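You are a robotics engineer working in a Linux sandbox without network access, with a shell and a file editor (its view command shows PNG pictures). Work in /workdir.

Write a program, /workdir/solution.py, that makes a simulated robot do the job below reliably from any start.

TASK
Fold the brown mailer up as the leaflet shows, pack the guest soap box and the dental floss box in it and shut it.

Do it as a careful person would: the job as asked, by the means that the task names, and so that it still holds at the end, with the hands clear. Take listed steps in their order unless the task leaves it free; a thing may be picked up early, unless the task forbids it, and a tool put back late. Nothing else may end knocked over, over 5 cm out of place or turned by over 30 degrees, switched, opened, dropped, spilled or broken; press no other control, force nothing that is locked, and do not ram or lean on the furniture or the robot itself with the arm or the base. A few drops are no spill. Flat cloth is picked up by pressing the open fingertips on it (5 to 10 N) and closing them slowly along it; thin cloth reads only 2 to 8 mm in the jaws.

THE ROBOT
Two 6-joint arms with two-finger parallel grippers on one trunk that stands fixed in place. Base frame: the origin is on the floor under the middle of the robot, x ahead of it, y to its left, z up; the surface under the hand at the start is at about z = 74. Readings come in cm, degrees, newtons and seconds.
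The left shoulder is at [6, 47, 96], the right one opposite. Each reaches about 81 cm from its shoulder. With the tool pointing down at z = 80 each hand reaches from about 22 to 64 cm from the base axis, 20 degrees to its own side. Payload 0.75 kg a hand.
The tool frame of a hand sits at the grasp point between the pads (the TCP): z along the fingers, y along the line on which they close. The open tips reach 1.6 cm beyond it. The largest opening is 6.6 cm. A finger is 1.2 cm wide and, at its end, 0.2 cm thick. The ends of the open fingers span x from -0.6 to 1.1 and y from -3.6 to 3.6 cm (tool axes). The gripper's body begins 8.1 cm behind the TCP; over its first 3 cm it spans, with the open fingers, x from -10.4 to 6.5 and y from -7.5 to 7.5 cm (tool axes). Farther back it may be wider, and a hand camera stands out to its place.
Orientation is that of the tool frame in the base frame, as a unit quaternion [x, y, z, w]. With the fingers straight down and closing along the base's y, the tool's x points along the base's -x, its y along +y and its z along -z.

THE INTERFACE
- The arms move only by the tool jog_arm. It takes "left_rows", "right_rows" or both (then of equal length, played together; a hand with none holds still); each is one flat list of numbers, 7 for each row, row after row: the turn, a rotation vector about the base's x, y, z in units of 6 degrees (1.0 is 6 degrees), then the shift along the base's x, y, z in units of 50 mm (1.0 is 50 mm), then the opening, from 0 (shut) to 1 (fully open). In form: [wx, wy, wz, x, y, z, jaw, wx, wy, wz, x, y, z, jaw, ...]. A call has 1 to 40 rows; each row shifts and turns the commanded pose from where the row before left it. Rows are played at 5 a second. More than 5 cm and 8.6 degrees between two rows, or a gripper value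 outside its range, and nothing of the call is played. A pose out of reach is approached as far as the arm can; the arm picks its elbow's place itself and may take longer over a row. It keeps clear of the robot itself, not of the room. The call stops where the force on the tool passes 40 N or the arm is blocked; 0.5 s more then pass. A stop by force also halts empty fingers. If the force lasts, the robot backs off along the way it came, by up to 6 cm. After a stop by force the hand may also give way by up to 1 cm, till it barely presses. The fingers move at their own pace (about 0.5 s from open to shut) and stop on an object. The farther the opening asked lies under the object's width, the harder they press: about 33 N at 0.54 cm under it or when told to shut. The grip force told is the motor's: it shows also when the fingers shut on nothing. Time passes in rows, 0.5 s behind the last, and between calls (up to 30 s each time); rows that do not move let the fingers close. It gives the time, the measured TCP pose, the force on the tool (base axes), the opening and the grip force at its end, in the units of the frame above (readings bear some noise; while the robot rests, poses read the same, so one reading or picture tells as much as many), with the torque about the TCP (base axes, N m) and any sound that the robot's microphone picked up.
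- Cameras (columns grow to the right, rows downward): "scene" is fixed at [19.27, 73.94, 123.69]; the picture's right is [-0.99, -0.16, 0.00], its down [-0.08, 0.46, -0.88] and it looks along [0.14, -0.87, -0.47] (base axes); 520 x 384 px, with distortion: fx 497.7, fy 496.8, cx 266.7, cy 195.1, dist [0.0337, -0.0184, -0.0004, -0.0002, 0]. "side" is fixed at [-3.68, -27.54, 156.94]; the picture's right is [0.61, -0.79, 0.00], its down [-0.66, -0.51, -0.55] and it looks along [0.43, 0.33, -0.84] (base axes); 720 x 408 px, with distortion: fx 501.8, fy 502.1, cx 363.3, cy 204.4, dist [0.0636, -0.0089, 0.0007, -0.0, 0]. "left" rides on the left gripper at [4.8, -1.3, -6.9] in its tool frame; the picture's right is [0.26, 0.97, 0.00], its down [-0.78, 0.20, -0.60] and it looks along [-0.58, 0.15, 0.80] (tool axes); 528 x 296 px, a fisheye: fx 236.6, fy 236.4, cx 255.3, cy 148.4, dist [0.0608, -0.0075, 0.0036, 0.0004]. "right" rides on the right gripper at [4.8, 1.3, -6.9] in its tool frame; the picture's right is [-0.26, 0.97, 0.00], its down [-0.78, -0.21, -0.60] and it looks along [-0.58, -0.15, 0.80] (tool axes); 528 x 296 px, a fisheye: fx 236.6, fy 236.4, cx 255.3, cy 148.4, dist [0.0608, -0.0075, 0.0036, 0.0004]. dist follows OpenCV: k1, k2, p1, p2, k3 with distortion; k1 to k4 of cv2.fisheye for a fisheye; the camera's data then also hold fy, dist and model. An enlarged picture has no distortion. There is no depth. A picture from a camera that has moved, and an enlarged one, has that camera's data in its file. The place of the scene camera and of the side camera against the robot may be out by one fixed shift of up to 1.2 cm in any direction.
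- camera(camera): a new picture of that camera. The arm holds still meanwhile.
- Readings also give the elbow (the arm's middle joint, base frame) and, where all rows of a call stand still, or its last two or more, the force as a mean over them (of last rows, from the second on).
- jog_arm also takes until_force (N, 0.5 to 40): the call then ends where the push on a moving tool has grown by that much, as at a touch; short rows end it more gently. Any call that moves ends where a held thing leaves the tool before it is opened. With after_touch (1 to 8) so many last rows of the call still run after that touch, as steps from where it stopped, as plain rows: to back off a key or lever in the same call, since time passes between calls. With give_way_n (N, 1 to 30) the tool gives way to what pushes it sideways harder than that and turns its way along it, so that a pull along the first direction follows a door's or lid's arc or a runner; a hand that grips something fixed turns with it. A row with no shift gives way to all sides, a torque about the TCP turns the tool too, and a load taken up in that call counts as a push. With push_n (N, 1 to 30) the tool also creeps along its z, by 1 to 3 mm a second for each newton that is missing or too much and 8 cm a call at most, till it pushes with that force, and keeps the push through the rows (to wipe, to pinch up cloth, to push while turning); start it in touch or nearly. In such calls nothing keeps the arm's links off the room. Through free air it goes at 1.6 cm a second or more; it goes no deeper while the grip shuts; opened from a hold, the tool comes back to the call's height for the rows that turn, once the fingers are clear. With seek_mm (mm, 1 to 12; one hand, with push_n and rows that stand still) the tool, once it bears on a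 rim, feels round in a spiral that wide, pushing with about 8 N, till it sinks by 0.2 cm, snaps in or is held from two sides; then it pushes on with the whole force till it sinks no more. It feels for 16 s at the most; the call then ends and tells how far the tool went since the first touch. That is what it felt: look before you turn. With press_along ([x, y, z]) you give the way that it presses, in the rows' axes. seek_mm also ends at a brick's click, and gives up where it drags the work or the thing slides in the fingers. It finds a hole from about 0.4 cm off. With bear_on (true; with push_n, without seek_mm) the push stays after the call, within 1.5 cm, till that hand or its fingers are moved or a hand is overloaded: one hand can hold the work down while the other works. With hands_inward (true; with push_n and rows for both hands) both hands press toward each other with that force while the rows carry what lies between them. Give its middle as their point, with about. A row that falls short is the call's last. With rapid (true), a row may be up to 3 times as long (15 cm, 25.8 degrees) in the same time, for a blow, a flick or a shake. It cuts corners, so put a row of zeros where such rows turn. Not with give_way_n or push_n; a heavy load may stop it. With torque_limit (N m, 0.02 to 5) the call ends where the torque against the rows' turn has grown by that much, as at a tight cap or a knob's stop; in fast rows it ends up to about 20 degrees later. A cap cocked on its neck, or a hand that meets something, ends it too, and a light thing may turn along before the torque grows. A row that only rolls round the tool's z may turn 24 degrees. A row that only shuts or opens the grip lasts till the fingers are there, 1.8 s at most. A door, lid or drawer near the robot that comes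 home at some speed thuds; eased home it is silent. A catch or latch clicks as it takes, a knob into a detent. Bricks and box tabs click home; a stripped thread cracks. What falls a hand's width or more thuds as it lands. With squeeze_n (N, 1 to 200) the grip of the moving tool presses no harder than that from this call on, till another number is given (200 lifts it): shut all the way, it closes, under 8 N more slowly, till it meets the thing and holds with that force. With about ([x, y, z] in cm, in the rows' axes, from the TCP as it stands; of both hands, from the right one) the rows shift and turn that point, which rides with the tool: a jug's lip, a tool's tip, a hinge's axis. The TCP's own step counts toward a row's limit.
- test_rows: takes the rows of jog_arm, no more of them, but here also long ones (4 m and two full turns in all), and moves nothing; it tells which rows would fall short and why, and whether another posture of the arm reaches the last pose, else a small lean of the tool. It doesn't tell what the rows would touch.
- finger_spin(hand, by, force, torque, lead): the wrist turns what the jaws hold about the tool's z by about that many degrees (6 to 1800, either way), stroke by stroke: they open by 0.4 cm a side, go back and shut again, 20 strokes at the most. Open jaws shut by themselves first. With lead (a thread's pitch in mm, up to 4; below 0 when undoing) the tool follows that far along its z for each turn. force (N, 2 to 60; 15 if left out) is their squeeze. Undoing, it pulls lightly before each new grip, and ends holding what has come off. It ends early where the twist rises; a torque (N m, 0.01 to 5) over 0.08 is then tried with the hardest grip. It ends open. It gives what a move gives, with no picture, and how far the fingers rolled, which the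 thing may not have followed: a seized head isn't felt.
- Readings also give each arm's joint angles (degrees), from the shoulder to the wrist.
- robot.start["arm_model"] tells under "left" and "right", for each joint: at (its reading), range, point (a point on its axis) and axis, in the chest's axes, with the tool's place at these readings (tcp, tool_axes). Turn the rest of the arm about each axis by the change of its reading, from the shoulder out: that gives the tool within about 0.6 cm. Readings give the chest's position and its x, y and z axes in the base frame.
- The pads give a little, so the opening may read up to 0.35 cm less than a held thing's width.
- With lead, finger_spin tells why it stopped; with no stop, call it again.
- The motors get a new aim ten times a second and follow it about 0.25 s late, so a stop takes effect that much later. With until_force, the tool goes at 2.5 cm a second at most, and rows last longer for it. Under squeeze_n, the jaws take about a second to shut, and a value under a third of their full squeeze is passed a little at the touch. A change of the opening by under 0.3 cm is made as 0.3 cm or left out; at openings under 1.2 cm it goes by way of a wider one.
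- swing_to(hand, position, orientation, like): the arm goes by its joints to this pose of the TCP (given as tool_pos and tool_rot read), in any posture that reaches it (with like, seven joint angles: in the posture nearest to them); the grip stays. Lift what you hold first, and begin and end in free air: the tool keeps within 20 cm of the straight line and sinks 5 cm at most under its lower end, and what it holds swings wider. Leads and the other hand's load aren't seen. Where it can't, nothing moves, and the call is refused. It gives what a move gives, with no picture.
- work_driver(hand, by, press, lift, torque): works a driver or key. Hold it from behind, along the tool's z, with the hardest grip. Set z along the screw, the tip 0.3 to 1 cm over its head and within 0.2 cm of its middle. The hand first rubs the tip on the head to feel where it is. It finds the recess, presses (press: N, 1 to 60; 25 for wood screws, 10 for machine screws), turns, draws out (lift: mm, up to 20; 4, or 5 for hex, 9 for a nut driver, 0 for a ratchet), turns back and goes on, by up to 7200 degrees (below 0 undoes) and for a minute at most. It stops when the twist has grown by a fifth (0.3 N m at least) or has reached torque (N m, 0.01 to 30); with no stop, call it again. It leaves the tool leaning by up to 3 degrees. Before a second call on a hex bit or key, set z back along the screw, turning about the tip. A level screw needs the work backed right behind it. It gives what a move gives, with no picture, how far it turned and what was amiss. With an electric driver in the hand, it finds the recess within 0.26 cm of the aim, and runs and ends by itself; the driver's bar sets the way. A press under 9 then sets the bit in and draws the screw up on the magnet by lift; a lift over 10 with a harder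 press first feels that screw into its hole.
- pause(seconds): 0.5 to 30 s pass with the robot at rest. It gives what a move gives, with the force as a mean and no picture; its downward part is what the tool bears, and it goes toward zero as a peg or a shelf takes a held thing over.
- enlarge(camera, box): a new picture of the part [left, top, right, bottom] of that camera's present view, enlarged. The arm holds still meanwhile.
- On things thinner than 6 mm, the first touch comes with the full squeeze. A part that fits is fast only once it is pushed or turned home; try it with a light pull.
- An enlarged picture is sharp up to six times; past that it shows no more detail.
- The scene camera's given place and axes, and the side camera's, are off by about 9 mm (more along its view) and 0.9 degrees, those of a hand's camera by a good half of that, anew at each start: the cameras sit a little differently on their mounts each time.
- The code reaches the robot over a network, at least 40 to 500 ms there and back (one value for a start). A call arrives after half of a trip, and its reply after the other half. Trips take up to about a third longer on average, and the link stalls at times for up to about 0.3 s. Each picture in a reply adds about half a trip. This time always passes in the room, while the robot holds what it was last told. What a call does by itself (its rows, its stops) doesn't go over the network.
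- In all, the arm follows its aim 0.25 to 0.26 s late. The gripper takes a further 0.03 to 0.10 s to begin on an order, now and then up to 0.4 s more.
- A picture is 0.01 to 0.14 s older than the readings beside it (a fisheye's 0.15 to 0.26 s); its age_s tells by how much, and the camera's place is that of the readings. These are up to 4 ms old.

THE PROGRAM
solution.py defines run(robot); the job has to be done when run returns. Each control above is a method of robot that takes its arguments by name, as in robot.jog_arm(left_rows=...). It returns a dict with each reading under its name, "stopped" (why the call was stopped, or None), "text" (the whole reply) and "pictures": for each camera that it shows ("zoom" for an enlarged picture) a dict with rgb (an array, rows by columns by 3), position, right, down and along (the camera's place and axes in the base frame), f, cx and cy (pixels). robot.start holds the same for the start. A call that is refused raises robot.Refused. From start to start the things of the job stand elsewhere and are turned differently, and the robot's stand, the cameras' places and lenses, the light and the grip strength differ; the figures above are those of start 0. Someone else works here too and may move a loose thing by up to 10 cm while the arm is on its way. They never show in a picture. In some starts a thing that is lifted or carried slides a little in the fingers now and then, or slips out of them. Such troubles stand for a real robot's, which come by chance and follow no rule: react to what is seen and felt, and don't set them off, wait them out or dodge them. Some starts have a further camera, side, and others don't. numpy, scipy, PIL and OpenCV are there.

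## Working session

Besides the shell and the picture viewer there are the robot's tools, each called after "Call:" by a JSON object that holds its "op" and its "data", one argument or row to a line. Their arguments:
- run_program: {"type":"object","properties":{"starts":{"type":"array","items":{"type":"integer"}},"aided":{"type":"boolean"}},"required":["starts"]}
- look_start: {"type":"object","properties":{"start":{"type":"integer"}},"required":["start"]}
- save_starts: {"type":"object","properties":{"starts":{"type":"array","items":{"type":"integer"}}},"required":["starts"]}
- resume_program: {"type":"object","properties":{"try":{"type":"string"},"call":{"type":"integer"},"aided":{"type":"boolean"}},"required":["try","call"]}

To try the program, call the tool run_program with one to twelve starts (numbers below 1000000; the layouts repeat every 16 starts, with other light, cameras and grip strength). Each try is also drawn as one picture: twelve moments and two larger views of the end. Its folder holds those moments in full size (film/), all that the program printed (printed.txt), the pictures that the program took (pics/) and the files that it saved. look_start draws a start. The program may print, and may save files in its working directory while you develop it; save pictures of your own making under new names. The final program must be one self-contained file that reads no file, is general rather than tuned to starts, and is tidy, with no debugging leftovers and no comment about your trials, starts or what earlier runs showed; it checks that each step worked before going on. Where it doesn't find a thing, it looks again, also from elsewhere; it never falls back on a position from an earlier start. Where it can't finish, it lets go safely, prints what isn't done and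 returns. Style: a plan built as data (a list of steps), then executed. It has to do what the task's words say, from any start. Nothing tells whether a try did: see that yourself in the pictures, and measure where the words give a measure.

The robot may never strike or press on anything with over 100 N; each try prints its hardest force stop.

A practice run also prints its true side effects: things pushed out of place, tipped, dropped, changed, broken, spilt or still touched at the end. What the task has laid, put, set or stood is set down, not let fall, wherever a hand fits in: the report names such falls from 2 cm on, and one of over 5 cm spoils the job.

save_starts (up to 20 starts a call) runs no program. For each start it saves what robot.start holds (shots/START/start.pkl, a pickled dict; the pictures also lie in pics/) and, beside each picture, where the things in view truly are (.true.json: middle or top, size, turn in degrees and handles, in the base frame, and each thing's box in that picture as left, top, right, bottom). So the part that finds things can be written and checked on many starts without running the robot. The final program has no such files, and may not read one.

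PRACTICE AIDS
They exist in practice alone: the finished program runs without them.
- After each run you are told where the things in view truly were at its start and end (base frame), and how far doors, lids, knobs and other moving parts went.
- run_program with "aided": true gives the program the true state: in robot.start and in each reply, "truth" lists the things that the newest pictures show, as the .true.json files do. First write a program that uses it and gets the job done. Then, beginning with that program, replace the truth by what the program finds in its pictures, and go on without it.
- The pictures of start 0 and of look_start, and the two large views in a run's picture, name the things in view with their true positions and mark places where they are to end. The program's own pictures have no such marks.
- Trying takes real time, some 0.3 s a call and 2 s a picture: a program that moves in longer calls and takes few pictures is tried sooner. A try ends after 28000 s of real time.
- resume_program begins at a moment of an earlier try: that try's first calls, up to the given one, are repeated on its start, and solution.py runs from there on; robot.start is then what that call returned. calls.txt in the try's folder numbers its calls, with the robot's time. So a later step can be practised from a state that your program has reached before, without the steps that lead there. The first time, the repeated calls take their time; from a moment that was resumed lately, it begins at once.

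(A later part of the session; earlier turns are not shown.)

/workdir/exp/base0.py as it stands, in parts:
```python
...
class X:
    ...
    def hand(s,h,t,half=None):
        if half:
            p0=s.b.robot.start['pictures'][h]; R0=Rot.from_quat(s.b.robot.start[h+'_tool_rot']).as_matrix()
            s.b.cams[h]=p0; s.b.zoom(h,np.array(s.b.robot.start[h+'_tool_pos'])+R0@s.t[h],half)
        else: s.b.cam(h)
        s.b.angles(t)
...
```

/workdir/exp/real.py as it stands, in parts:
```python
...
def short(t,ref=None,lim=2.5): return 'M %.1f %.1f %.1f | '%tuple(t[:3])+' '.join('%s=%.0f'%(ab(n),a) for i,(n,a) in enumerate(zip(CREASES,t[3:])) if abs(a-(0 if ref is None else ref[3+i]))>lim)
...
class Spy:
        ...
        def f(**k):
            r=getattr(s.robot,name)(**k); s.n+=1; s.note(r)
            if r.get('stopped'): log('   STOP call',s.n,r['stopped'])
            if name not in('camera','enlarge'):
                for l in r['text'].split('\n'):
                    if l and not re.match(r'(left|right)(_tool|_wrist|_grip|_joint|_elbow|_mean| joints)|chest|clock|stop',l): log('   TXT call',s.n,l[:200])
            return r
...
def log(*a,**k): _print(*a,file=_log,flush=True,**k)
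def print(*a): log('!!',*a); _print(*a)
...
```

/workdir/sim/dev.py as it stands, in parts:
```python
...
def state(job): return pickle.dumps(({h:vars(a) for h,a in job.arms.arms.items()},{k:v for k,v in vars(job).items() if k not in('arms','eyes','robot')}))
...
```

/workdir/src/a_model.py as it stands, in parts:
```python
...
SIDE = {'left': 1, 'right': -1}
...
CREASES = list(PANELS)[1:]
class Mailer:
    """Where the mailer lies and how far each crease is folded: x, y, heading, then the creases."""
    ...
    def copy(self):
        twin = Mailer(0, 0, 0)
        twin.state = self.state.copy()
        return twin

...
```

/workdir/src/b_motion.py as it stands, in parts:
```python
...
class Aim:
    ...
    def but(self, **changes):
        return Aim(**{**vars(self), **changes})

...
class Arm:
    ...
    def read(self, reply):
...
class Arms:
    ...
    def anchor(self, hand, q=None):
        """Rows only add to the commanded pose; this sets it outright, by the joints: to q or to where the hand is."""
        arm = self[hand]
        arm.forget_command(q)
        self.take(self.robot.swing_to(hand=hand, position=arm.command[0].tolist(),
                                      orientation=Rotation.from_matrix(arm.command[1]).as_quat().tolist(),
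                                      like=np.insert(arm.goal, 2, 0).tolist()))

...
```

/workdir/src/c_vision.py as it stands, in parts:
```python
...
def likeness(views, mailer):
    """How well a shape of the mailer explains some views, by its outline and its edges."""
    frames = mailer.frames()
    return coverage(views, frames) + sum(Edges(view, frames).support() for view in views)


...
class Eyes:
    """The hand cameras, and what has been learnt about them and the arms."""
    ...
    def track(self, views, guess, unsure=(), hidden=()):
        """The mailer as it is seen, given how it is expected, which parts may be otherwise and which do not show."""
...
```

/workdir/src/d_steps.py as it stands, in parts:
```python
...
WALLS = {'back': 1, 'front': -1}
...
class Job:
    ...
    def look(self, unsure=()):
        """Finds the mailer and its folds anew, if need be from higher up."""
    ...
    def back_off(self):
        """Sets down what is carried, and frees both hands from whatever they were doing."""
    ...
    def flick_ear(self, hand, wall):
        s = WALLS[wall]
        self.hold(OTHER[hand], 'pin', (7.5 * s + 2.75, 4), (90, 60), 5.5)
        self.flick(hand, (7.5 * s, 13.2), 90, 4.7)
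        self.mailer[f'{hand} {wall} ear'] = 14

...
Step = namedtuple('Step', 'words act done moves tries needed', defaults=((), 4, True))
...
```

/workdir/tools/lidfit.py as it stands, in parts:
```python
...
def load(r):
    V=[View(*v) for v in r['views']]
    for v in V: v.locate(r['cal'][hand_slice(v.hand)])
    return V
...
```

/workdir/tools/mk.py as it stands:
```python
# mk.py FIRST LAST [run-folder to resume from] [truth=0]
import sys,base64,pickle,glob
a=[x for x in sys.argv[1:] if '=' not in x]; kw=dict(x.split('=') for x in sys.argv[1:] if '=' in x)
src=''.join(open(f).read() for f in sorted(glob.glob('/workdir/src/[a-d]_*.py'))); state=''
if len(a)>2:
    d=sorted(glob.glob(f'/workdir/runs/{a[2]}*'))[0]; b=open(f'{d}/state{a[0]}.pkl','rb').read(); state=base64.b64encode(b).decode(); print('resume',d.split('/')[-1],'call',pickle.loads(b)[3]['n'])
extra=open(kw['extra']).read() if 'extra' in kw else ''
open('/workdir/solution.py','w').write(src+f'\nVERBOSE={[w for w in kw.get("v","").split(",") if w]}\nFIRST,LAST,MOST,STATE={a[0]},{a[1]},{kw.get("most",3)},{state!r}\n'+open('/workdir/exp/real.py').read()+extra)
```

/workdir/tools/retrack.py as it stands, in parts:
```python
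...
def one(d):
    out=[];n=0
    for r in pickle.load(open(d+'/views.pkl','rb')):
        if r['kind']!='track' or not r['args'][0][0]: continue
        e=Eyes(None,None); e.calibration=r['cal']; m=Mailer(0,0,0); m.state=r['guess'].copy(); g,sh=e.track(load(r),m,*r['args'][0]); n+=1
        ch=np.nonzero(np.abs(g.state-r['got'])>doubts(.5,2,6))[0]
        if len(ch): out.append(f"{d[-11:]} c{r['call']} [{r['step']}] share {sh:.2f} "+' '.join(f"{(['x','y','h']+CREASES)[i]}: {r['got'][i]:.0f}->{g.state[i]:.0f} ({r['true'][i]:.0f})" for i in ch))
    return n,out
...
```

View /workdir/view/a.png

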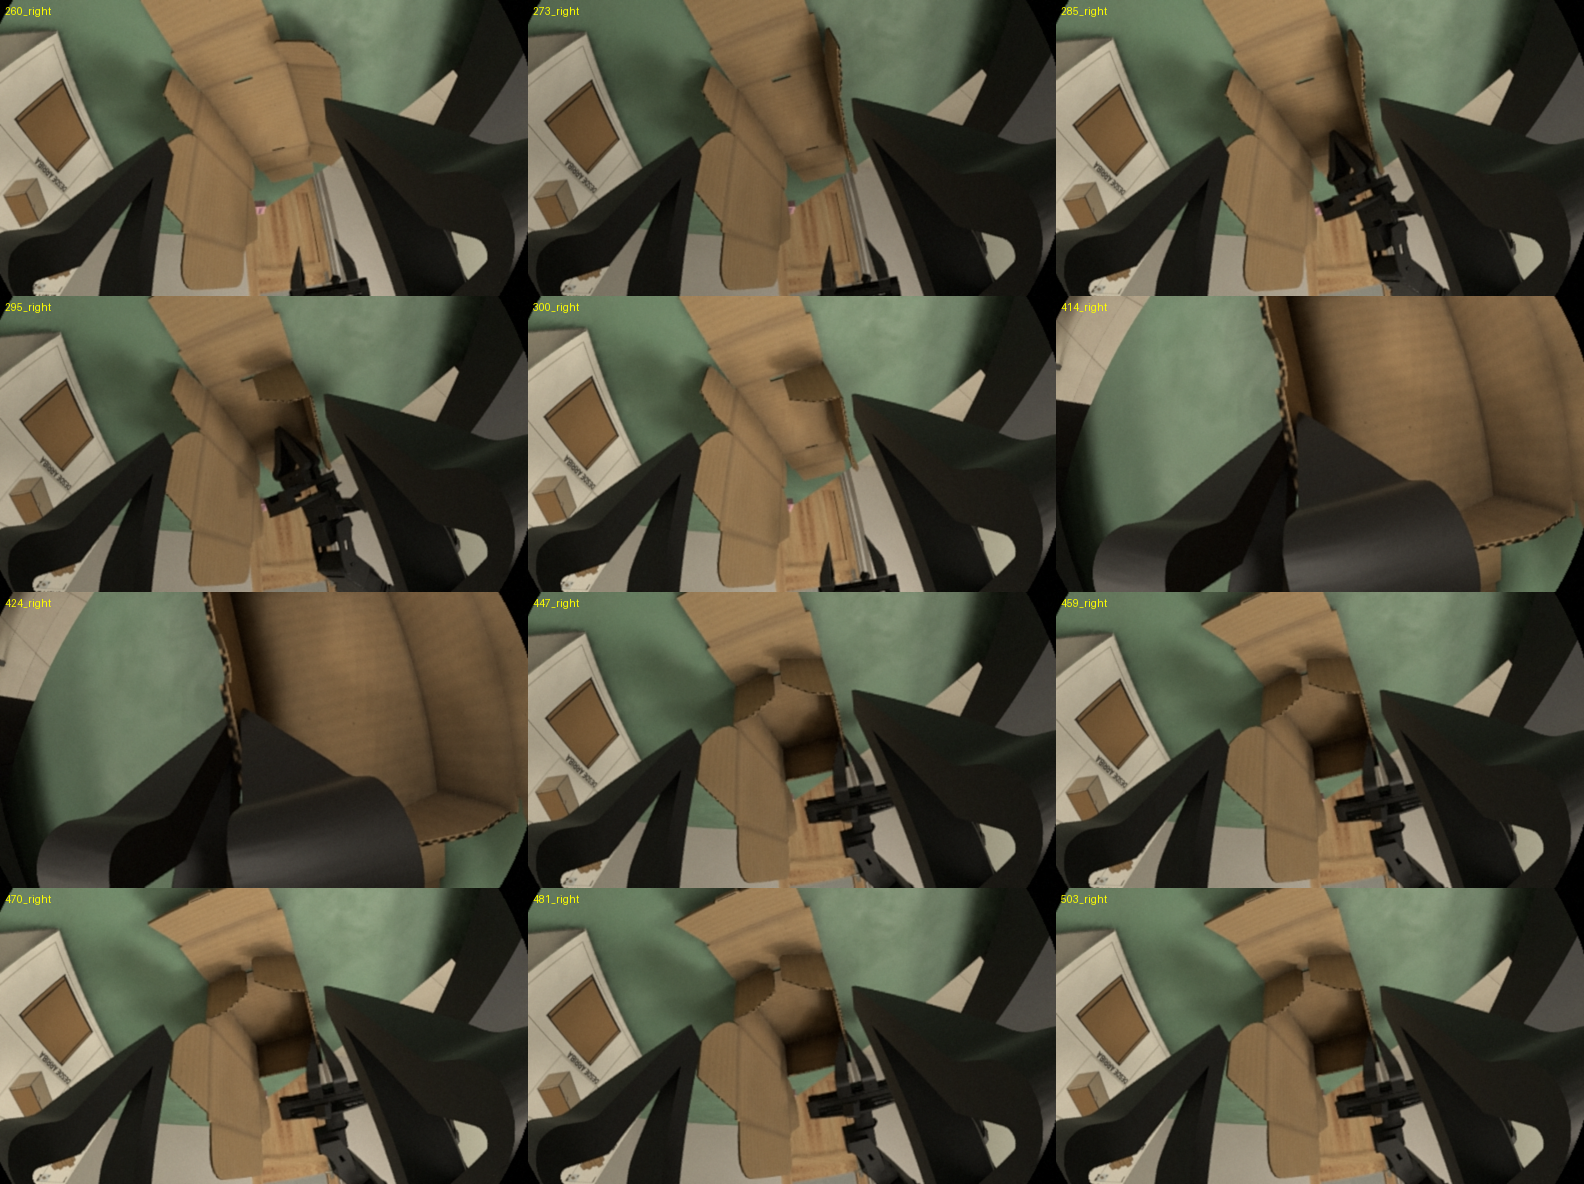

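```bash
cd /workdir && export OMP_NUM_THREADS=1 && cat > tools/ears.py <<'EOF'
import sys,glob,pickle,numpy as np
exec(''.join(open(f).read() for f in sorted(glob.glob('/workdir/src/[a-d]_*.py'))))
for p in sys.argv[1:]:
  for d in sorted(glob.glob(f'/workdir/runs/{p}_*')):
    rec=[r for r in pickle.load(open(d+'/views.pkl','rb')) if r['kind']=='track']
    out=[]
    for hand,steps,last in(('right',(14,15),22),('left',(17,18),20)):
        for wall,st in zip(('front','back'),steps):
            i=3+CREASES.index(f'{hand} {wall} ear')
            a=[r for r in rec if r['step']==st]; b=[r for r in rec if r['step']==last]
            if a and b: out.append('%s%s %3.0f(%3.0f)>%3.0f(%3.0f)x%d'%(hand[0],wall[0],a[-1]['true'][i],a[-1]['got'][i],b[0]['true'][i],b[0]['got'][i],len({r['n'] for r in a})))
        b=[r for r in rec if r['step']==last]
        if b: out.append('o%2.0f t%2.0f'%tuple(b[-1]['true'][3+CREASES.index(hand+' '+c)] for c in('outer','top')))
    print(d.split('/')[-1].ljust(12),' '.join(out))
EOF
python3 tools/ears.py 072 073 079 087; python3 tools/mk.py 0 23 most=3
```

```text
072_start2   rf  89( 86)> 89( 88)x1 rb  86( 84)> 86( 84)x1 o45 t-11 lf  87( 85)> 87( 86)x1 lb  88( 87)> 88( 87)x1 o42 t 1
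072_start4   rf  89( 85)> 88( 85)x1 rb  87( 85)> 87( 85)x1 o45 t 1 lf  90( 86)> 90( 88)x1 lb  89( 86)> 89( 87)x1 o45 t 1
072_start5   rf  86( 83)> 86( 85)x1 rb  88( 85)> 87( 86)x1 o45 t-10 lf  87( 86)> 87( 88)x1 lb  87( 87)> 87( 89)x1 o43 t 1
072_start7   rf  85( 84)> 85( 85)x1 rb  87( 85)> 87( 86)x1 o41 t 1 lf  86( 84)> 86( 84)x1 lb  86( 85)> 86( 87)x1 o40 t 1
073_start1   rf  88( 87)> 88( 89)x1 rb  88( 85)> 88( 86)x1 o42 t 1 lf  86( 85)> 86( 84)x1 lb  87( 84)> 87( 86)x1 o42 t 1
073_start10  rf  86( 83)> 85( 84)x1 rb  87( 86)> 87( 86)x1 o41 t 1 lf  87( 85)> 87( 86)x1 lb  87( 86)> 87( 87)x1 o44 t 1
073_start3   rf  87( 85)> 80( 89)x1 rb  85( 84)> 85( 85)x1 o44 t 1 lf  86( 84)> 86( 87)x1 lb  88( 87)> 88( 85)x1 o43 t 1
073_start6   rf  86( 85)> 86( 86)x1 rb  86( 84)> 86( 84)x1 o44 t 1 lf  83( 83)> 83( 82)x1 lb  86( 84)> 86( 85)x1 o42 t 1
073_start8   rf  86( 84)> 86( 85)x1 rb  86( 86)> 86( 86)x1 o44 t-8 lf  86( 84)> 86( 82)x1 lb  86( 82)> 86( 81)x1 o41 t 1
073_start9   rf  87( 85)> 87( 87)x1 rb  88( 87)> 88( 87)x1 o42 t 1 lf  87( 85)> 87( 86)x1 lb  88( 86)> 87( 88)x1 o42 t 1
079_start11  rf  88( 86)> 88( 87)x1 rb  83( 82)> 82( 81)x1 o43 t 1 lf  90( 86)> 90( 87)x1 lb  88( 84)> 88( 85)x1 o43 t 1
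079_start12  rf  86( 85)> 86( 85)x1 rb  86( 86)> 86( 86)x1 o41 t 1 lf  87( 86)> 87( 87)x1 lb  87( 87)> 87( 87)x1 o43 t 1
079_start13  rf  88( 84)> 88( 86)x1 rb  86( 83)> 86( 81)x1 o44 t-9 lf  90( 87)> 90( 88)x1 lb  88( 86)> 88( 88)x1 o44 t 1
079_start14  rf  86( 85)> 86( 86)x1 rb  87( 86)> 87( 85)x1 o42 t 1 lf  85( 83)> 85( 85)x1 lb  86( 87)> 86( 88)x1 o40 t 1
079_start15  rf  87( 86)> 87( 89)x1 rb  87( 84)> 87( 85)x1 o42 t 1 lf  86( 85)> 86( 86)x1 lb  85( 85)> 85( 85)x1 o41 t 1
079_start16  rf  87( 86)> 87( 86)x1 rb  86( 85)> 85( 85)x1 o43 t 1 lf  88( 86)> 88( 88)x1 lb  86( 85)> 86( 86)x1 o44 t 1
087_start19  rf  88( 85)> 88( 85)x1 rb  86( 86)> 86( 86)x1 o42 t 1 lf  88( 84)> 88( 85)x1 lb  88( 85)> 88( 85)x1 o43 t 1
087_start21  rf  87( 85)> 87( 85)x1 rb  86( 85)> 86( 84)x1 o44 t-9 lf  86( 87)> 86( 87)x1 lb  86( 86)> 86( 87)x1 o42 t 1
087_start24  rf  85( 84)> 85( 85)x1 rb  88( 85)> 88( 86)x1 o44 t-3 lf  86( 85)> 85( 85)x1 lb  86( 86)> 86( 88)x1 o44 t 1
087_start31  rf  86( 85)> 86( 85)x1 rb  86( 84)> 86( 84)x1 o46 t-7 lf  87( 85)> 87( 86)x1 lb  87( 87)> 87( 86)x1 o44 t 1
```

Call:
{"op": "run_program", "data": {
  "starts": [99],
  "aided": true
}}

```text
start 99: the program ran to its end; ended at 785 s after 401 calls; force stops 0; side effects: order box front is still touched; picture: runs/091_start99/film.png
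truly, at the start (base frame, cm): brown mailer middle [43.6, 0.8, 74.1], turned -157.0 degrees; guest soap box middle [67.2, 34.4, 74.9], turned 73.0 degrees; brown mailer inside top [43.8, 0.5, 74.3], turned -157.0 degrees; dental floss box middle [26.8, -20.0, 74.8], turned -71.0 degrees; brown mailer right back ear middle [36.8, -10.6, 74.1], turned to 0.0 degrees (shut 90.0, open 0.0); brown mailer right wall top middle [29.8, -5.0, 74.1], turned to -0.0 degrees (shut 90.0, open 0.0); brown mailer right inner wall middle [26.9, -6.2, 74.1], turned to -0.0 degrees (shut 90.0, open 0.0); brown mailer right outer wall middle [32.8, -3.7, 74.1], turned to -0.0 degrees (shut 90.0, open 0.0); brown mailer right lid wing middle [40.8, -17.7, 74.1], turned to 0.0 degrees (shut 90.0, open 0.0); brown mailer back wall middle [46.8, -6.6, 74.1], turned to -0.0 degrees (shut 90.0, open 0.0); brown mailer right front ear middle [30.7, 3.9, 74.1], turned to -0.0 degrees (shut 90.0, open 0.0); brown mailer lid middle [49.8, -13.9, 74.1], turned to -0.0 degrees (shut 90.0, open 0.0); brown mailer tuck flap middle [52.8, -20.8, 74.1], turned to -0.0 degrees (shut 90.0, open 0.0); brown mailer front wall middle [40.5, 8.2, 74.1], turned to 0.0 degrees (shut 90.0, open 0.0); brown mailer left back ear middle [56.6, -2.3, 74.1], turned to 0.0 degrees (shut 90.0, open 0.0); brown mailer left lid wing middle [58.9, -10.1, 74.1], turned to 0.0 degrees (shut 90.0, open 0.0)
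truly, at the end (base frame, cm): brown mailer middle [43.4, -2.4, 74.2], turned -88.0 degrees; guest soap box middle [56.3, 31.8, 74.9], turned 68.0 degrees; brown mailer inside top [43.8, -2.4, 74.3], turned -88.0 degrees; dental floss box middle [35.0, -36.3, 74.8], turned -103.0 degrees; brown mailer front wall middle [38.2, -2.5, 77.0], turned to 89.8 degrees (shut 90.0, open 0.0); brown mailer left front ear middle [40.2, 6.0, 76.9], turned to 89.4 degrees (shut 90.0, open 0.0); brown mailer left inner wall middle [43.1, 5.7, 77.3], turned to 96.6 degrees (shut 90.0, open 0.0); brown mailer left wall top middle [43.1, 6.1, 80.0], turned to 82.6 degrees (shut 90.0, open 0.0); brown mailer left outer wall middle [43.1, 6.5, 77.1], turned to 89.6 degrees (shut 90.0, open 0.0); brown mailer left back ear middle [46.0, 6.2, 77.0], turned to 89.4 degrees (shut 90.0, open 0.0); brown mailer back wall middle [48.5, -2.3, 77.1], turned to 89.3 degrees (shut 90.0, open 0.0); brown mailer lid middle [48.6, -2.3, 85.0], turned to -0.6 degrees (shut 90.0, open 0.0); brown mailer right front ear middle [40.7, -11.0, 76.9], turned to 89.4 degrees (shut 90.0, open 0.0); brown mailer right inner wall middle [43.6, -10.5, 77.2], turned to 91.8 degrees (shut 90.0, open 0.0); brown mailer right wall top middle [43.6, -10.9, 80.0], turned to 87.5 degrees (shut 90.0, open 0.0); brown mailer left lid wing middle [48.3, 7.6, 85.1], turned to 0.9 degrees (shut 90.0, open 0.0)
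truly, parts that move: brown mailer right back ear turns from 90 (shut) to 0 (open) degrees: 0 at the start, -35.4 to 146.2 on the way, 89.4 at the end; brown mailer right wall top turns from 90 (shut) to 0 (open) degrees: -0 at the start, -0 to 99.2 on the way, 87.5 at the end; brown mailer right inner wall turns from 90 (shut) to 0 (open) degrees: -0 at the start, -0 to 91.8 on the way, 91.8 at the end; brown mailer right outer wall turns from 90 (shut) to 0 (open) degrees: -0 at the start, -0 to 90.3 on the way, 89.5 at the end; brown mailer right lid wing turns from 90 (shut) to 0 (open) degrees: 0 at the start, -24.5 to 0.1 on the way, -10.8 at the end; brown mailer back wall turns from 90 (shut) to 0 (open) degrees: -0 at the start, -0 to 89.3 on the way, 89.3 at the end; brown mailer right front ear turns from 90 (shut) to 0 (open) degrees: -0 at the start, -38.6 to 150 on the way, 89.4 at the end; brown mailer lid turns from 90 (shut) to 0 (open) degrees: -0 at the start, -0.8 to 0.6 on the way, -0.6 at the end
```

```bash
cd /workdir && export OMP_NUM_THREADS=1 && python3 tools/ears.py 091; cut -c1-200 runs/091_start99/log.txt | tail -32
```

```text
091_start99  rf  87( 87)> 79( 91)x1 rb  86( 85)> 86( 85)x1 o44 t 1 lf  83( 83)> 83( 81)x1 lb  86( 86)> 86( 86)x1 o43 t 1
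      err M 0.5 -0.5 -1.3 |  share 0.71
      err M 0.5 -0.5 -0.8 |  share 0.70
#12 [10] lift right front ear t339 c203 M 44.0 -3.3 -0.8 | lw=5 rfe=17 
#13 [11] lift front wall t374 c218 M 44.3 -3.4 0.4 | front=28 lfe=23 rfe=23 
#14 [12] stand front wall up t412 c229 M 43.7 -3.1 -0.4 | front=86 back=81 lfe=-13 rfe=-14 
#15 [14] turn right front ear in t451 c250 M 43.9 -3.1 1.0 | rfe=87 
      err M 0.4 -0.5 -1.0 | rfe=8 share 0.70
#16 [8] square back wall t491 c266 M 43.9 -3.0 -0.0 | front=82 back=85 rw=-8 
      err M 0.5 -0.5 -0.8 | rfe=9 share 0.52
      err M 0.4 -0.5 -0.9 | rfe=11 share 0.47
#17 [15] turn right back ear in t530 c288 M 44.1 -3.2 0.1 | rbe=85 
      err M 0.5 -0.5 -1.0 | rfe=11 share 0.48
#18 [16] lift right side t554 c299 M 44.2 -3.3 0.0 | ro=7 
      err M 0.5 -0.3 -1.0 | rfe=11 share 0.73
      err M 0.6 -0.4 -0.3 | rfe=11 share 0.60
#19 [17] turn left front ear in t594 c319 M 44.3 -2.9 -1.3 | lfe=83 
      err M 0.6 -0.4 -1.1 | rfe=11 share 0.58
#20 [18] turn left back ear in t618 c329 M 44.3 -2.9 -1.1 | lbe=86 lw=0 
      err M 0.5 -0.3 -0.6 | rfe=11 share 0.56
#21 [19] lift left side t643 c341 M 44.2 -2.8 -0.6 |  
      err M 0.4 -0.4 -1.4 | rfe=11 share 0.59
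      err M 0.4 -0.3 -1.6 | rfe=11 share 0.64
#22 [20] raise left side t683 c361 M 43.9 -2.8 -0.6 | lo=42 
   TXT call 366 heard: click
      err M 0.4 -0.5 -0.8 | lfe=-13 lt=7 li=-7 rfe=11 share 0.57
#23 [21] roll left side in t711 c371 M 43.8 -2.9 0.2 | back=89 lbe=81 lfe=77 lo=90 lt=90 li=90 
      err M 0.6 -0.5 -1.8 | lbe=-9 lfe=-13 lt=7 li=-7 rfe=12 share 0.47
      err M 0.3 -0.7 -0.5 | lbe=-9 lfe=-13 lt=7 li=-7 share 0.54
#24 [22] raise right side t755 c391 M 43.7 -3.0 1.5 | front=89 ro=46 
   TXT call 396 heard: click
      err M 0.4 -0.5 -0.8 | lt=6 li=-8 share 0.58
#25 [23] roll right side in t784 c401 M 43.8 -2.9 1.2 | lbe=89 lfe=89 rbe=89 ro=89 rt=89 ri=89 
```

```bash
cd /workdir && sed -n 100,228p src/c_vision.py; sed -n '/^class Eyes/,$p' src/c_vision.py; grep -h "stand back wall\|square back\|square front\|stand front" runs/07[239]_*/log.txt runs/087_*/log.txt | sed 's/.*\] //; s/ t[0-9]* c.*| / /' | awk '{print $1,$2,$4,$5}' | tr '\n' ';'
```

```text
            scale = np.polyval([k2, k1, 1], np.minimum((x * x + y * y) / z ** 2, 1.5)) / z
        return np.stack([picture['f'] * x * scale + picture['cx'],
                         picture.get('fy', picture['f']) * y * scale + picture['cy']], -1)


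class Edges:
    """The mailer's cut edges as one view should show them."""

    def __init__(self, view, frames):
        axes, shifts = (np.array(part) for part in zip(*frames.values()))
        own = axes[EDGE_PANEL]
        middle = np.einsum('nij,nj->ni', own, EDGE_PLACE) + shifts[EDGE_PANEL]
        out = np.einsum('nij,nj->ni', own, EDGE_OUT)
        face = own[:, :, 2] * np.sign(((view.place - middle) * own[:, :, 2]).sum(1))[:, None]
        points = middle + face * CARD / 2
        distance = np.linalg.norm(points - view.place, axis=1)
        rays = (points - view.place) / distance[:, None]
        hidden, backed = np.zeros((2, len(points)), bool)
        for number, panel in enumerate(PANELS.values()):
            eye, local = (view.place - shifts[number]) @ axes[number], rays @ axes[number]
            reach = (CARD / 2 - eye[2]) / (local[:, 2] + 1e-9)
            within = depth_inside(panel['outline'], eye + local * reach[:, None])
            met = (within > -0.25) & (reach > 0) & (EDGE_PANEL != number)
            hidden |= met & (reach < distance - 0.1)
            backed |= met
        pixels = view.project(points)
        self.index = np.nonzero(~hidden & (sample(view.open, pixels)[:, 0] > 0.5) & ((rays * face).sum(1) < -0.12))[0]
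        self.points, self.pixels, self.backed, out, face = (
            part[self.index] for part in (points, pixels, backed, out, face))
        slopes = np.stack([(view.project(self.points + 0.01 * e) - self.pixels) / 0.01 for e in np.eye(3)], -1)
        along = np.einsum('nij,nj->ni', slopes, np.cross(out, face))
        self.along = along / np.linalg.norm(along, axis=1)[:, None]
        across = self.along[:, ::-1] * (1, -1)
        self.across = across * np.sign(np.einsum('ni,nij,nj->n', across, slopes, out))[:, None]
        self.pull = np.einsum('ni,nij->nj', self.across, slopes)
        self.cut_shows = -(self.pull * face).sum(1) * CARD > 0.8
        self.view, self.frames = view, frames

    def strength(self, reach, roughly=False):
        """How much each place across each edge looks like that edge, in steps of a pixel."""
        steps = np.arange(-reach - 5, reach + 6)
        pixels = self.pixels[:, None] + self.across[:, None] * steps[None, :, None]
        light, card, free = (sum(sample(image, pixels + k * self.along[:, None]) for k in (-1.5, 0, 1.5)) / 3
                             for image in (self.view.light, self.view.card, self.view.open))

        def at(values, offset):
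            return values[:, 5 + offset:len(steps) - 5 + offset]

        darker = (at(light, -1) - at(light, 1)) / 0.25
        shade = np.abs(darker) if roughly else \
            np.where(self.cut_shows[:, None], np.maximum(darker, 0), np.abs(darker) * 0.7)
        colour = np.maximum(at(card, -1) - at(card, 1), 0) * 1.5
        outline = np.where(self.backed[:, None], 1, 1 - 0.75 * at(card, 5))
        return (shade + colour) * outline * at(card, -3) * np.minimum(at(free, -2), at(free, 2))

    def support(self):
        """Points for the edges that are seen less points for those that are not; each spot counts once."""
        if not len(self.index):
            return 0
        gaps = np.linalg.norm(self.pixels[:, None] - self.pixels, axis=2)
        return ((1.5 * np.tanh(1.3 * self.strength(3, True).max(1)) - 0.6) / ramp(gaps, 4, 1).sum(1)).sum()

    def misfit(self, doubt):
        """How many pixels farther out each edge is seen, looking as far as its doubt asks, and how clearly."""
        reach = int(min(2.5 * doubt.max(), 45)) + 2
        strength, steps = self.strength(reach), np.arange(-reach, reach + 1)
        before, here, after = strength[:, :-2], strength[:, 1:-1], strength[:, 2:]
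        liking = np.tanh(here) * (here >= before) * (here > after) * (here > 0.35) \
            * np.exp(-0.5 * (steps[1:-1] / (1.5 * doubt[:, None])) ** 2)
        best = (np.arange(len(here)), liking.argmax(1))
        bend = np.minimum(before[best] - 2 * here[best] + after[best], -1e-6)
        return steps[1:-1][best[1]] + 0.5 * (before[best] - after[best]) / bend * (liking[best] > 0), \
            np.tanh(here[best]) * (liking[best] > 0.05)

    def swing(self, axes, places):
        """Pixels that each edge moves outward per degree about each of some axes."""
        return np.radians(np.cross(self.points, self.pull) @ axes.T - self.pull @ np.cross(axes, places).T)

    def by_mailer(self):
        axes = np.array([UP] + [self.frames[name][0] @ PANELS[name]['axis'] for name in CREASES])
        places = np.array([own @ PANELS[name]['pivot'] + shift for name, (own, shift) in self.frames.items()])
        swing = self.swing(axes, places)
        return np.c_[self.pull[:, :2], swing[:, 0], swing[:, 1:] * EDGE_CARRIED[self.index]]

    def by_calibration(self):
        view = self.view
        return -np.c_[self.swing(view.joint_axes, view.joint_places), self.pull @ view.tool,
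                      self.swing(view.tool.T, np.tile(view.place, (3, 1)))]


def hand_slice(hand, first=0):
    return slice(first, first + 12) if hand == 'left' else slice(first + 12, first + 24)


def fit_mailer(views, guess, doubt, calibration, calibration_doubt=1e-3):
    """Fits the mailer (and the calibration, if in doubt) to the edges in some views.

    Returns the mailer, the calibration, and the share of the edges that are seen where they should be."""
    size = len(guess.state)
    prior = np.r_[guess.state, calibration, np.zeros(6 * len(views))]
    spread = np.r_[doubt, np.broadcast_to(calibration_doubt, 24), np.tile(VIEW_DOUBT, len(views))]
    values, mailer = prior.copy(), guess.copy()
    for width in (1, 1, 0.7, 0.5, 0.35, 0.25, 0.15, 0.08, 0.04, 0.02):
        normal, pull, agree = np.diag(spread ** -2.), (prior - values) / spread ** 2, []
        mailer.state = values[:size].copy()
        frames, seen = mailer.frames(), []
        for k, view in enumerate(views):
            own = slice(size + 24 + 6 * k, size + 30 + 6 * k)
            view.nudge = values[own].copy()
            view.locate(values[hand_slice(view.hand, size)])
            edges = Edges(view, frames)
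            if len(edges.index):
                slopes = np.zeros((len(edges.index), len(values)))
                slopes[:, :size] = edges.by_mailer()
                slopes[:, hand_slice(view.hand, size)] = edges.by_calibration()
                slopes[:, own] = slopes[:, hand_slice(view.hand, size)][:, 6:]
                leeway = np.minimum(width * np.linalg.norm(slopes * spread, axis=1), 18) + 1
                seen.append((slopes, leeway, *edges.misfit(leeway)))
        if not seen:
            return guess, calibration, 0.0
        slopes, leeway, misfit, clear = map(np.concatenate, zip(*seen))
        step = np.zeros(len(values))
        for scale in (2, 1.2, 0.8, 0.8):
            weights = clear / (0.4 * leeway + 0.6) ** 2 / (1 + ((misfit - slopes @ step) / (scale * leeway)) ** 2) ** 2
            step = np.linalg.solve(normal + slopes.T @ (slopes * weights[:, None]),
                                   pull + slopes.T @ (weights * misfit))
        values += step
    mailer.state = values[:size].copy()
    return mailer, values[size:size + 24], np.mean((clear > 0) & (np.abs(misfit) < 1.5))
class Eyes:
    """The hand cameras, and what has been learnt about them and the arms."""

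    def __init__(self, robot, arms):
        self.robot, self.arms = robot, arms
        self.calibration = np.zeros(24)

    def view(self, hand):
        view = View(self.robot.camera(camera=hand)['pictures'][hand], hand, self.arms[hand].reading)
        view.locate(self.calibration[hand_slice(hand)])
        return view

    def calibrate(self, views, guess):
        mailer, self.calibration, share = fit_mailer(views, guess, doubts(1.5, 4, 0.01),
                                                     np.zeros(24), CALIBRATION_DOUBT)
        for hand in SIDE:
            self.arms[hand].correct(self.calibration[hand_slice(hand)][:6])
        return mailer, share

    def spot(self, hand, name, near=None):
        """A good as a hand's camera sees it now, near a place or anywhere on the table; None if it does not."""
        view = self.view(hand)
        place = search_good([view], name) if near is None else near
        if place is not None:
            good, filled = fit_good(view, name, place)
            if filled > 0.6 and sample(view.open, view.project(good.corners())).mean() > 0.45:
                return good
        return None

    def track(self, views, guess, unsure=(), hidden=()):
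        """The mailer as it is seen, given how it is expected, which parts may be otherwise and which do not show."""
        doubt = doubts(0.6, 3, [0.3 if crease in hidden else 4 for crease in CREASES])
        for view in views:
            view.weight = min(1, np.linalg.norm(view.place - guess.at(0, 0, 0)) / 27) ** 2

        def fitted(start):
            mailer, _, share = fit_mailer(views, start, doubt, self.calibration)
            return likeness(views, mailer) + 80 * share, share, mailer

        def better(best, start):
            if np.all(np.abs(start.state - best[2].state) < doubts(0.3, 2, 5)):
                return best
            rival = fitted(start)
            return rival if rival[0] > best[0] + 4 else best

        best = fitted(guess)
        for _ in range(3):
            before = best
            for part in unsure:
                best = better(best, max(other_shapes(best[2], part), key=lambda shape: likeness(views, shape)))
            if best[1] < SURE_SHARE:
                best = better(best, other_place(views, best[2]))
                best = better(best, other_place(views, guess))
            if best is before:
                break
        return best[2], best[1]
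stand back up back=86;stand front up front=86;stand back up back=86;stand front up front=86;stand back up back=86;stand front up front=86;stand back up back=86;stand front up front=85;stand back up back=86;stand front up front=86;stand back up back=86;stand front up front=86;stand back up back=85;stand front up front=86;square back back=85 rw=-7;stand back up back=87;stand front up front=86;stand back up back=86;stand front up front=85;stand back up back=86;stand front up front=85;stand back up back=86;stand front up front=86;stand back up back=86;stand front up front=86;stand back up back=86;stand front up front=86;stand back up back=86;stand front up front=86;stand back up back=86;stand front up front=85;stand back up back=86;stand front up front=86;stand back up back=86;stand front up front=86;stand back up back=86;stand front up front=85;stand back up back=85;stand front up front=86;stand back up back=86;stand front up front=86;
```

```bash
cd /workdir && export OMP_NUM_THREADS=1 && cat > /tmp/w.py <<'EOF'
import sys,glob,pickle,numpy as np
exec(''.join(open(f).read() for f in sorted(glob.glob('/workdir/src/[a-d]_*.py'))))
for p in sys.argv[1:]:
  for d in sorted(glob.glob(f'/workdir/runs/{p}_*')):
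    rec=[r for r in pickle.load(open(d+'/views.pkl','rb')) if r['kind']=='track']
    i=3+CREASES.index('back'); j=3+CREASES.index('front')
    print(d.split('/')[-1].ljust(12),' '.join('%d:%.0f(%.0f)'%(s,r['true'][i],r['got'][i]) for s in(7,9,11,12,14,15,16,18,19,20,21) for r in [x for x in rec if x['step']==s][-1:]),'| front',' '.join('%.0f(%.0f)'%(r['true'][j],r['got'][j]) for s in(12,14,19) for r in [x for x in rec if x['step']==s][-1:]))
EOF
python3 /tmp/w.py 072 073 079 087 091; sed -n '/^def other_shapes/,/^def other_place/p' src/c_vision.py; cat tools/retrack.py
```

```text
072_start2   7:87(86) 9:88(86) 11:84(82) 12:83(82) 14:83(82) 15:85(84) 16:85(85) 18:88(88) 19:88(88) 20:87(87) 21:88(89) | front 87(86) 85(87) 84(82)
072_start4   7:87(86) 9:87(86) 11:84(83) 12:82(82) 14:83(82) 15:86(84) 16:86(84) 18:87(86) 19:87(85) 20:86(85) 21:88(87) | front 89(86) 84(85) 85(83)
072_start5   7:87(86) 9:87(86) 11:84(83) 12:82(82) 14:83(83) 15:85(85) 16:86(86) 18:86(86) 19:86(86) 20:86(86) 21:88(89) | front 89(86) 85(88) 85(83)
072_start7   7:87(86) 9:87(86) 11:81(82) 12:82(81) 14:82(80) 15:87(86) 16:87(86) 18:86(86) 19:86(86) 20:86(86) 21:88(88) | front 89(85) 84(90) 85(82)
073_start1   7:86(86) 9:87(86) 11:84(83) 12:83(82) 14:83(82) 15:83(82) 16:83(81) 18:87(86) 19:87(85) 20:86(86) 21:88(88) | front 89(86) 86(87) 85(83)
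073_start10  7:87(86) 9:88(86) 11:83(83) 12:83(82) 14:83(82) 15:87(86) 16:86(86) 18:87(86) 19:87(86) 20:86(86) 21:88(88) | front 88(86) 84(91) 85(83)
073_start3   7:86(85) 9:86(85) 11:82(81) 12:81(80) 14:82(80) 15:85(84) 16:84(83) 18:86(85) 19:86(86) 20:85(84) 21:88(86) | front 89(86) 84(82) 84(82)
073_start6   7:88(87) 9:88(86) 11:83(82) 12:82(81) 14:82(81) 15:87(86) 16:87(86) 18:87(86) 19:87(86) 20:86(85) 21:88(88) | front 88(86) 84(85) 84(82)
073_start8   7:88(86) 9:88(86) 11:83(83) 12:83(82) 14:84(83) 15:88(88) 16:88(88) 18:88(87) 19:88(87) 20:87(87) 21:88(89) | front 89(85) 85(87) 85(83)
073_start9   7:88(86) 9:88(86) 11:84(83) 12:82(82) 14:83(82) 15:86(86) 16:86(86) 18:87(86) 19:87(86) 20:86(86) 21:88(89) | front 88(85) 84(87) 83(81)
079_start11  7:88(86) 9:87(86) 11:83(83) 12:82(82) 14:83(81) 15:86(85) 16:86(85) 18:86(84) 19:86(84) 20:85(84) 21:88(87) | front 89(86) 84(82) 85(83)
079_start12  7:87(86) 9:87(86) 11:83(83) 12:83(82) 14:82(81) 15:86(85) 16:86(84) 18:87(86) 19:87(86) 20:86(85) 21:88(87) | front 88(86) 82(82) 85(83)
079_start13  7:87(86) 9:87(86) 11:82(82) 12:84(82) 14:83(82) 15:85(84) 16:85(84) 18:86(86) 19:86(86) 20:86(85) 21:88(88) | front 87(86) 84(85) 85(83)
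079_start14  7:89(86) 9:88(86) 11:85(83) 12:83(82) 14:83(82) 15:86(86) 16:86(87) 18:86(86) 19:86(86) 20:85(85) 21:88(89) | front 87(86) 84(85) 85(86)
079_start15  7:87(86) 9:87(86) 11:82(82) 12:82(82) 14:83(82) 15:87(87) 16:87(87) 18:87(87) 19:87(87) 20:86(86) 21:88(89) | front 88(85) 85(86) 85(83)
079_start16  7:88(86) 9:88(86) 11:82(82) 12:82(81) 14:83(81) 15:88(85) 16:87(86) 18:87(86) 19:87(86) 20:86(86) 21:88(88) | front 89(86) 84(82) 85(83)
087_start19  7:87(86) 9:87(86) 11:82(81) 12:82(81) 14:82(81) 15:85(84) 16:85(84) 18:87(86) 19:87(87) 20:86(85) 21:88(87) | front 88(86) 84(84) 85(83)
087_start21  7:88(86) 9:88(86) 11:83(83) 12:82(82) 14:83(82) 15:87(87) 16:87(87) 18:88(88) 19:88(88) 20:87(87) 21:88(89) | front 88(85) 84(86) 85(83)
087_start24  7:88(85) 9:88(85) 11:83(82) 12:82(81) 14:83(82) 15:88(87) 16:88(88) 18:88(88) 19:87(88) 20:87(87) 21:88(89) | front 88(86) 84(82) 85(83)
087_start31  7:86(86) 9:87(86) 11:83(83) 12:83(82) 14:83(82) 15:88(87) 16:88(87) 18:88(87) 19:88(87) 20:87(86) 21:88(88) | front 88(86) 84(87) 84(82)
091_start99  7:87(85) 9:87(85) 11:82(81) 12:82(81) 14:83(80) 15:87(85) 16:87(84) 18:87(87) 19:87(87) 20:86(86) 21:88(89) | front 88(86) 83(86) 85(82)
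def other_shapes(mailer, part):
    """The mailer with one part folded in all the ways it can be; a side is three creases."""
    if part in SIDE:
        names = [f'{part} {name}' for name in ('outer', 'top', 'inner')]
        settings = [(outer, share * curl, (1 - share) * curl) for outer in range(0, 91, 6)
                    for curl, share in zip(range(0, 181, 12), np.linspace(0.3, 0.5, 16)) if outer < 70 or curl > 130]
    else:
        step = 4 if 'ear' in part or 'wing' in part else 2.5
        names, settings = [part], np.arange(0, 93 if part == 'lid' else 131, step)[:, None]
    return [mailer.but(dict(zip(names, setting))) for setting in settings]


def other_place(views, mailer):
import sys; sys.path.insert(0,'/workdir/tools'); A=sys.argv[1:]
from lidfit import *
from multiprocessing import Pool
def one(d):
    out=[];n=0
    for r in pickle.load(open(d+'/views.pkl','rb')):
        if r['kind']!='track' or not r['args'][0][0]: continue
        e=Eyes(None,None); e.calibration=r['cal']; m=Mailer(0,0,0); m.state=r['guess'].copy(); g,sh=e.track(load(r),m,*r['args'][0]); n+=1
        ch=np.nonzero(np.abs(g.state-r['got'])>doubts(.5,2,6))[0]
        if len(ch): out.append(f"{d[-11:]} c{r['call']} [{r['step']}] share {sh:.2f} "+' '.join(f"{(['x','y','h']+CREASES)[i]}: {r['got'][i]:.0f}->{g.state[i]:.0f} ({r['true'][i]:.0f})" for i in ch))
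    return n,out
with Pool(2) as p: R=p.map(one,[d for a in A for d in sorted(glob.glob(f'/workdir/runs/{a}*'))],1)
print(sum(n for n,o in R),*[l for n,o in R for l in o],sep='\n')
```

```bash
cd /workdir && export OMP_NUM_THREADS=1 && cat > /tmp/w.py <<'EOF'
import sys; sys.path.insert(0,'/workdir/tools'); sys.argv=sys.argv[:1]
from lidfit import *
i=3+CREASES.index('right front ear')
for d in ('091_start99','073_start3'):
  for r in pickle.load(open(f'/workdir/runs/{d}/views.pkl','rb')):
    if r['kind']!='track' or abs(r['got'][i]-r['true'][i])<6 or r['true'][i]<60: continue
    e=Eyes(None,None); e.calibration=r['cal']; m=Mailer(0,0,0); m.state=r['got'].copy(); V=load(r)
    g,sh=e.track(V,m,['right front ear'],r['args'][0][1])
    L=np.array([likeness(V,g.but({'right front ear':a})) for a in range(68,100,3)])
    print(d,r['call'],r['step'],'true %.0f got %.0f now %.0f'%(r['true'][i],r['got'][i],g.state[i]),'front %.0f %.0f'%(r['true'][3+CREASES.index('front')],g['front']),(L-L.max()).round().astype(int))
EOF
python3 /tmp/w.py; cat tools/lidfit.py
```

```text
091_start99 266 8 true 79 got 87 now 86 front 84 82 [-12  -9  -4  -1  -1   0   0  -3  -6  -9 -10]
091_start99 277 15 true 79 got 88 now 90 front 84 82 [-11  -7  -5  -2  -1   0  -1  -3  -6  -7  -9]
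091_start99 288 15 true 79 got 90 now 87 front 84 82 [-13  -8  -6  -2  -1   0  -1  -3  -6  -9  -9]
091_start99 299 16 true 79 got 90 now 90 front 84 82 [ -9  -6  -4  -1   0   0  -1  -5  -8  -9 -10]
091_start99 310 17 true 79 got 90 now 76 front 84 82 [-21 -18   0   0  -8 -13 -15 -16 -18 -17 -17]
091_start99 319 17 true 79 got 90 now 76 front 85 84 [-23 -20   0  -2 -10 -14 -17 -17 -19 -19 -19]
091_start99 329 18 true 79 got 90 now 76 front 85 82 [-23 -19   0  -1 -10 -13 -16 -16 -18 -19 -18]
091_start99 341 19 true 79 got 90 now 76 front 85 82 [-22 -20   0  -1 -10 -13 -17 -17 -19 -18 -18]
091_start99 351 20 true 79 got 90 now 90 front 86 84 [-1 -1 -1 -1 -1  0  0  0  0  0  0]
091_start99 361 20 true 79 got 90 now 90 front 86 85 [-1 -1 -1  0  0  0  0  0  0  0 -1]
091_start99 371 21 true 79 got 90 now 90 front 88 85 [-1 -1 -1 -1 -1  0  0  0  0  0  0]
091_start99 381 22 true 79 got 91 now 91 front 89 86 [ -6  -5  -1   0   0   0  -2  -2  -4  -7 -10]
073_start3 289 8 true 80 got 87 now 88 front 86 82 [ -8  -5  -1   0   0   0  -1  -3  -6 -10 -11]
073_start3 365 16 true 80 got 87 now 88 front 85 82 [-8 -5 -3 -1  0  0 -1 -2 -5 -8 -9]
073_start3 375 16 true 80 got 88 now 81 front 85 83 [-8 -5 -2  0  0  0 -1 -2 -6 -8 -9]
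073_start3 387 17 true 80 got 88 now 76 front 85 83 [-25 -24 -16   0  -4 -10 -14 -15 -16 -18 -17]
073_start3 398 17 true 80 got 88 now 76 front 84 82 [-26 -24 -16   0  -4 -10 -14 -17 -18 -20 -20]
073_start3 409 18 true 80 got 88 now 76 front 84 82 [-26 -24 -15   0  -4 -10 -14 -16 -18 -20 -20]
073_start3 420 19 true 80 got 88 now 76 front 84 82 [-24 -23 -14   0  -3  -9 -12 -16 -16 -19 -18]
073_start3 429 19 true 80 got 88 now 76 front 84 82 [-23 -22 -12   0  -3 -10 -13 -15 -16 -19 -18]
073_start3 440 20 true 80 got 88 now 88 front 87 85 [-2 -2 -2 -2 -1 -1 -1 -1  0  0  0]
073_start3 450 20 true 80 got 88 now 88 front 87 85 [-2 -2 -2 -2 -1 -1 -1 -1  0  0  0]
073_start3 466 21 true 80 got 88 now 88 front 87 84 [-2 -1 -1 -1 -1 -1 -1 -1  0  0  0]
073_start3 482 21 true 80 got 88 now 88 front 87 86 [-2 -2 -1 -1 -1 -1 -1 -1 -1  0  0]
073_start3 495 21 true 80 got 88 now 88 front 88 87 [-1 -1 -1 -1 -1 -1 -1 -1 -1 -1  0]
073_start3 506 22 true 80 got 89 now 89 front 90 86 [-6 -5 -1  0  0 -1 -2 -3 -4 -7 -9]
import pickle,glob,sys
for f in('a_model','b_motion','c_vision','d_steps'): exec(open(f'/workdir/src/{f}.py').read())
def load(r):
    V=[View(*v) for v in r['views']]
    for v in V: v.locate(r['cal'][hand_slice(v.hand)])
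    return V
def draw(V,m):
    ims=[]
    for v in V:
        im=v.picture['rgb'].copy()
        for p in Edges(v,m.frames()).pixels: cv2.circle(im,tuple(int(round(x)) for x in p),1,(255,0,0),-1)
        ims.append(im)
    return np.hstack(ims)
if __name__=='__main__':
    r=[r for r in pickle.load(open(glob.glob(f'/workdir/runs/{sys.argv[1]}*/views.pkl')[0],'rb')) if r['kind']=='track' and r['call']==int(sys.argv[2])][0]
    V=load(r); rows=[]
    for k in('guess','got'):
        m=Mailer(0,0,0); m.state=r[k]; print(k,m.state[:7].round(1),round(likeness(V,m))); rows.append(draw(V,m))
    print(r['true'][:7].round(1),r['fresh']&{'lid','tuck'})
    cv2.imwrite('/workdir/view/a.png',np.vstack(rows)[:,:,::-1])
```

```bash
cd /workdir && export OMP_NUM_THREADS=1 && tools/e <<'EOF'
sub(M,"from collections import Counter, namedtuple","from collections import Counter, defaultdict, namedtuple")
sub(D,"self.secured = dict.fromkeys([*SIDE, 'lid'], False)     # whether each was pressed home","self.secured = defaultdict(bool)    # whether an ear, a side or the lid was pressed home")
sub(D,"        self.mailer[ear] = 84\n","        self.mailer[ear], self.secured[ear] = 84, True\n")
sub(D,'''        """Slides the lower fingertip under a side's lifted edge and stands the side up for a while."""
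''','''        """Slides the lower fingertip under a side's lifted edge and stands the side up for a while.

        If the side does not come up, an ear may be barring it, so its ears are then turned in again."""
''')
sub(D,"""        self.mailer[hand + ' outer'] = 38
""","""        self.mailer[hand + ' outer'] = 38
        self.secured.update({f'{hand} {wall} ear': False for wall in WALLS})
""")
sub(D,"""        return self.mailer[f'{hand} {wall} ear'] > 70 or self.mailer[hand + ' outer'] > 30
""","""        ear = f'{hand} {wall} ear'
        return self.secured[ear] and self.mailer[ear] > 74 or self.is_raised(hand)
""")
sub(D,"""[2] > 0.8 or self.mailer[hand + ' outer'] > 30
""","""[2] > 0.8 or self.is_raised(hand)

    def is_raised(self, hand):
        return self.mailer[hand + ' outer'] > 24
""")
sub(D,"""(Job.is_folded, 24, hand + ' outer'),
                      [hand], 5),""","""(Job.is_raised, hand), [hand], 5),""")
sub(D,"[f'{hand} {wall} ear']) for wall in ('front', 'back')]","[f'{hand} {wall} ear'], 7) for wall in ('front', 'back')]")
sub(D,"""                 Step(f'stand the {wall} wall up', (Job.raise_wall, wall), (Job.is_folded, 72, wall), moves),
                 Step(f'square the {wall} wall', (Job.raise_wall, wall), (Job.is_upright, wall), moves, 1, False)]""",
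"""                 Step(f'stand the {wall} wall up', (Job.raise_wall, wall), (Job.is_upright, wall), moves)]""")
sub(D,"return self.mailer[wall] > 80 or any(","return self.mailer[wall] > 73 or any(")
EOF
sed -n '/    def anchor/,/    def /p' src/b_motion.py
cat > exp/x_jam.py <<'EOF'

_work=work
def work(job,plan):
    job.holds={}; job.seen=False
    for h in SIDE: job.arms.anchor(h)
    job.back_off()
    job.mailer=job.mailer.but({'right outer':38}); job.look(['right']); log(short(job.mailer.state))
    return _work(job,plan)
EOF
python3 tools/mk.py 23 21 091_start99 most=3 extra=exp/x_jam.py v=ear,raise
```

```text
    def anchor(self, hand, q=None):
        """Rows only add to the commanded pose; this sets it outright, by the joints: to q or to where the hand is."""
        arm = self[hand]
        arm.forget_command(q)
        self.take(self.robot.swing_to(hand=hand, position=arm.command[0].tolist(),
                                      orientation=Rotation.from_matrix(arm.command[1]).as_quat().tolist(),
                                      like=np.insert(arm.goal, 2, 0).tolist()))

    def play(self, tracks, **options):
resume 091_start99 call 371
```

```bash
cd /workdir && sed -i 's/job.holds={}; job.seen=False/job.holds={}; job.seen=False; job.secured=defaultdict(bool,job.secured)/' exp/x_jam.py && python3 tools/mk.py 23 21 091_start99 most=3 extra=exp/x_jam.py v=ear,raise
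```

```text
resume 091_start99 call 371
```

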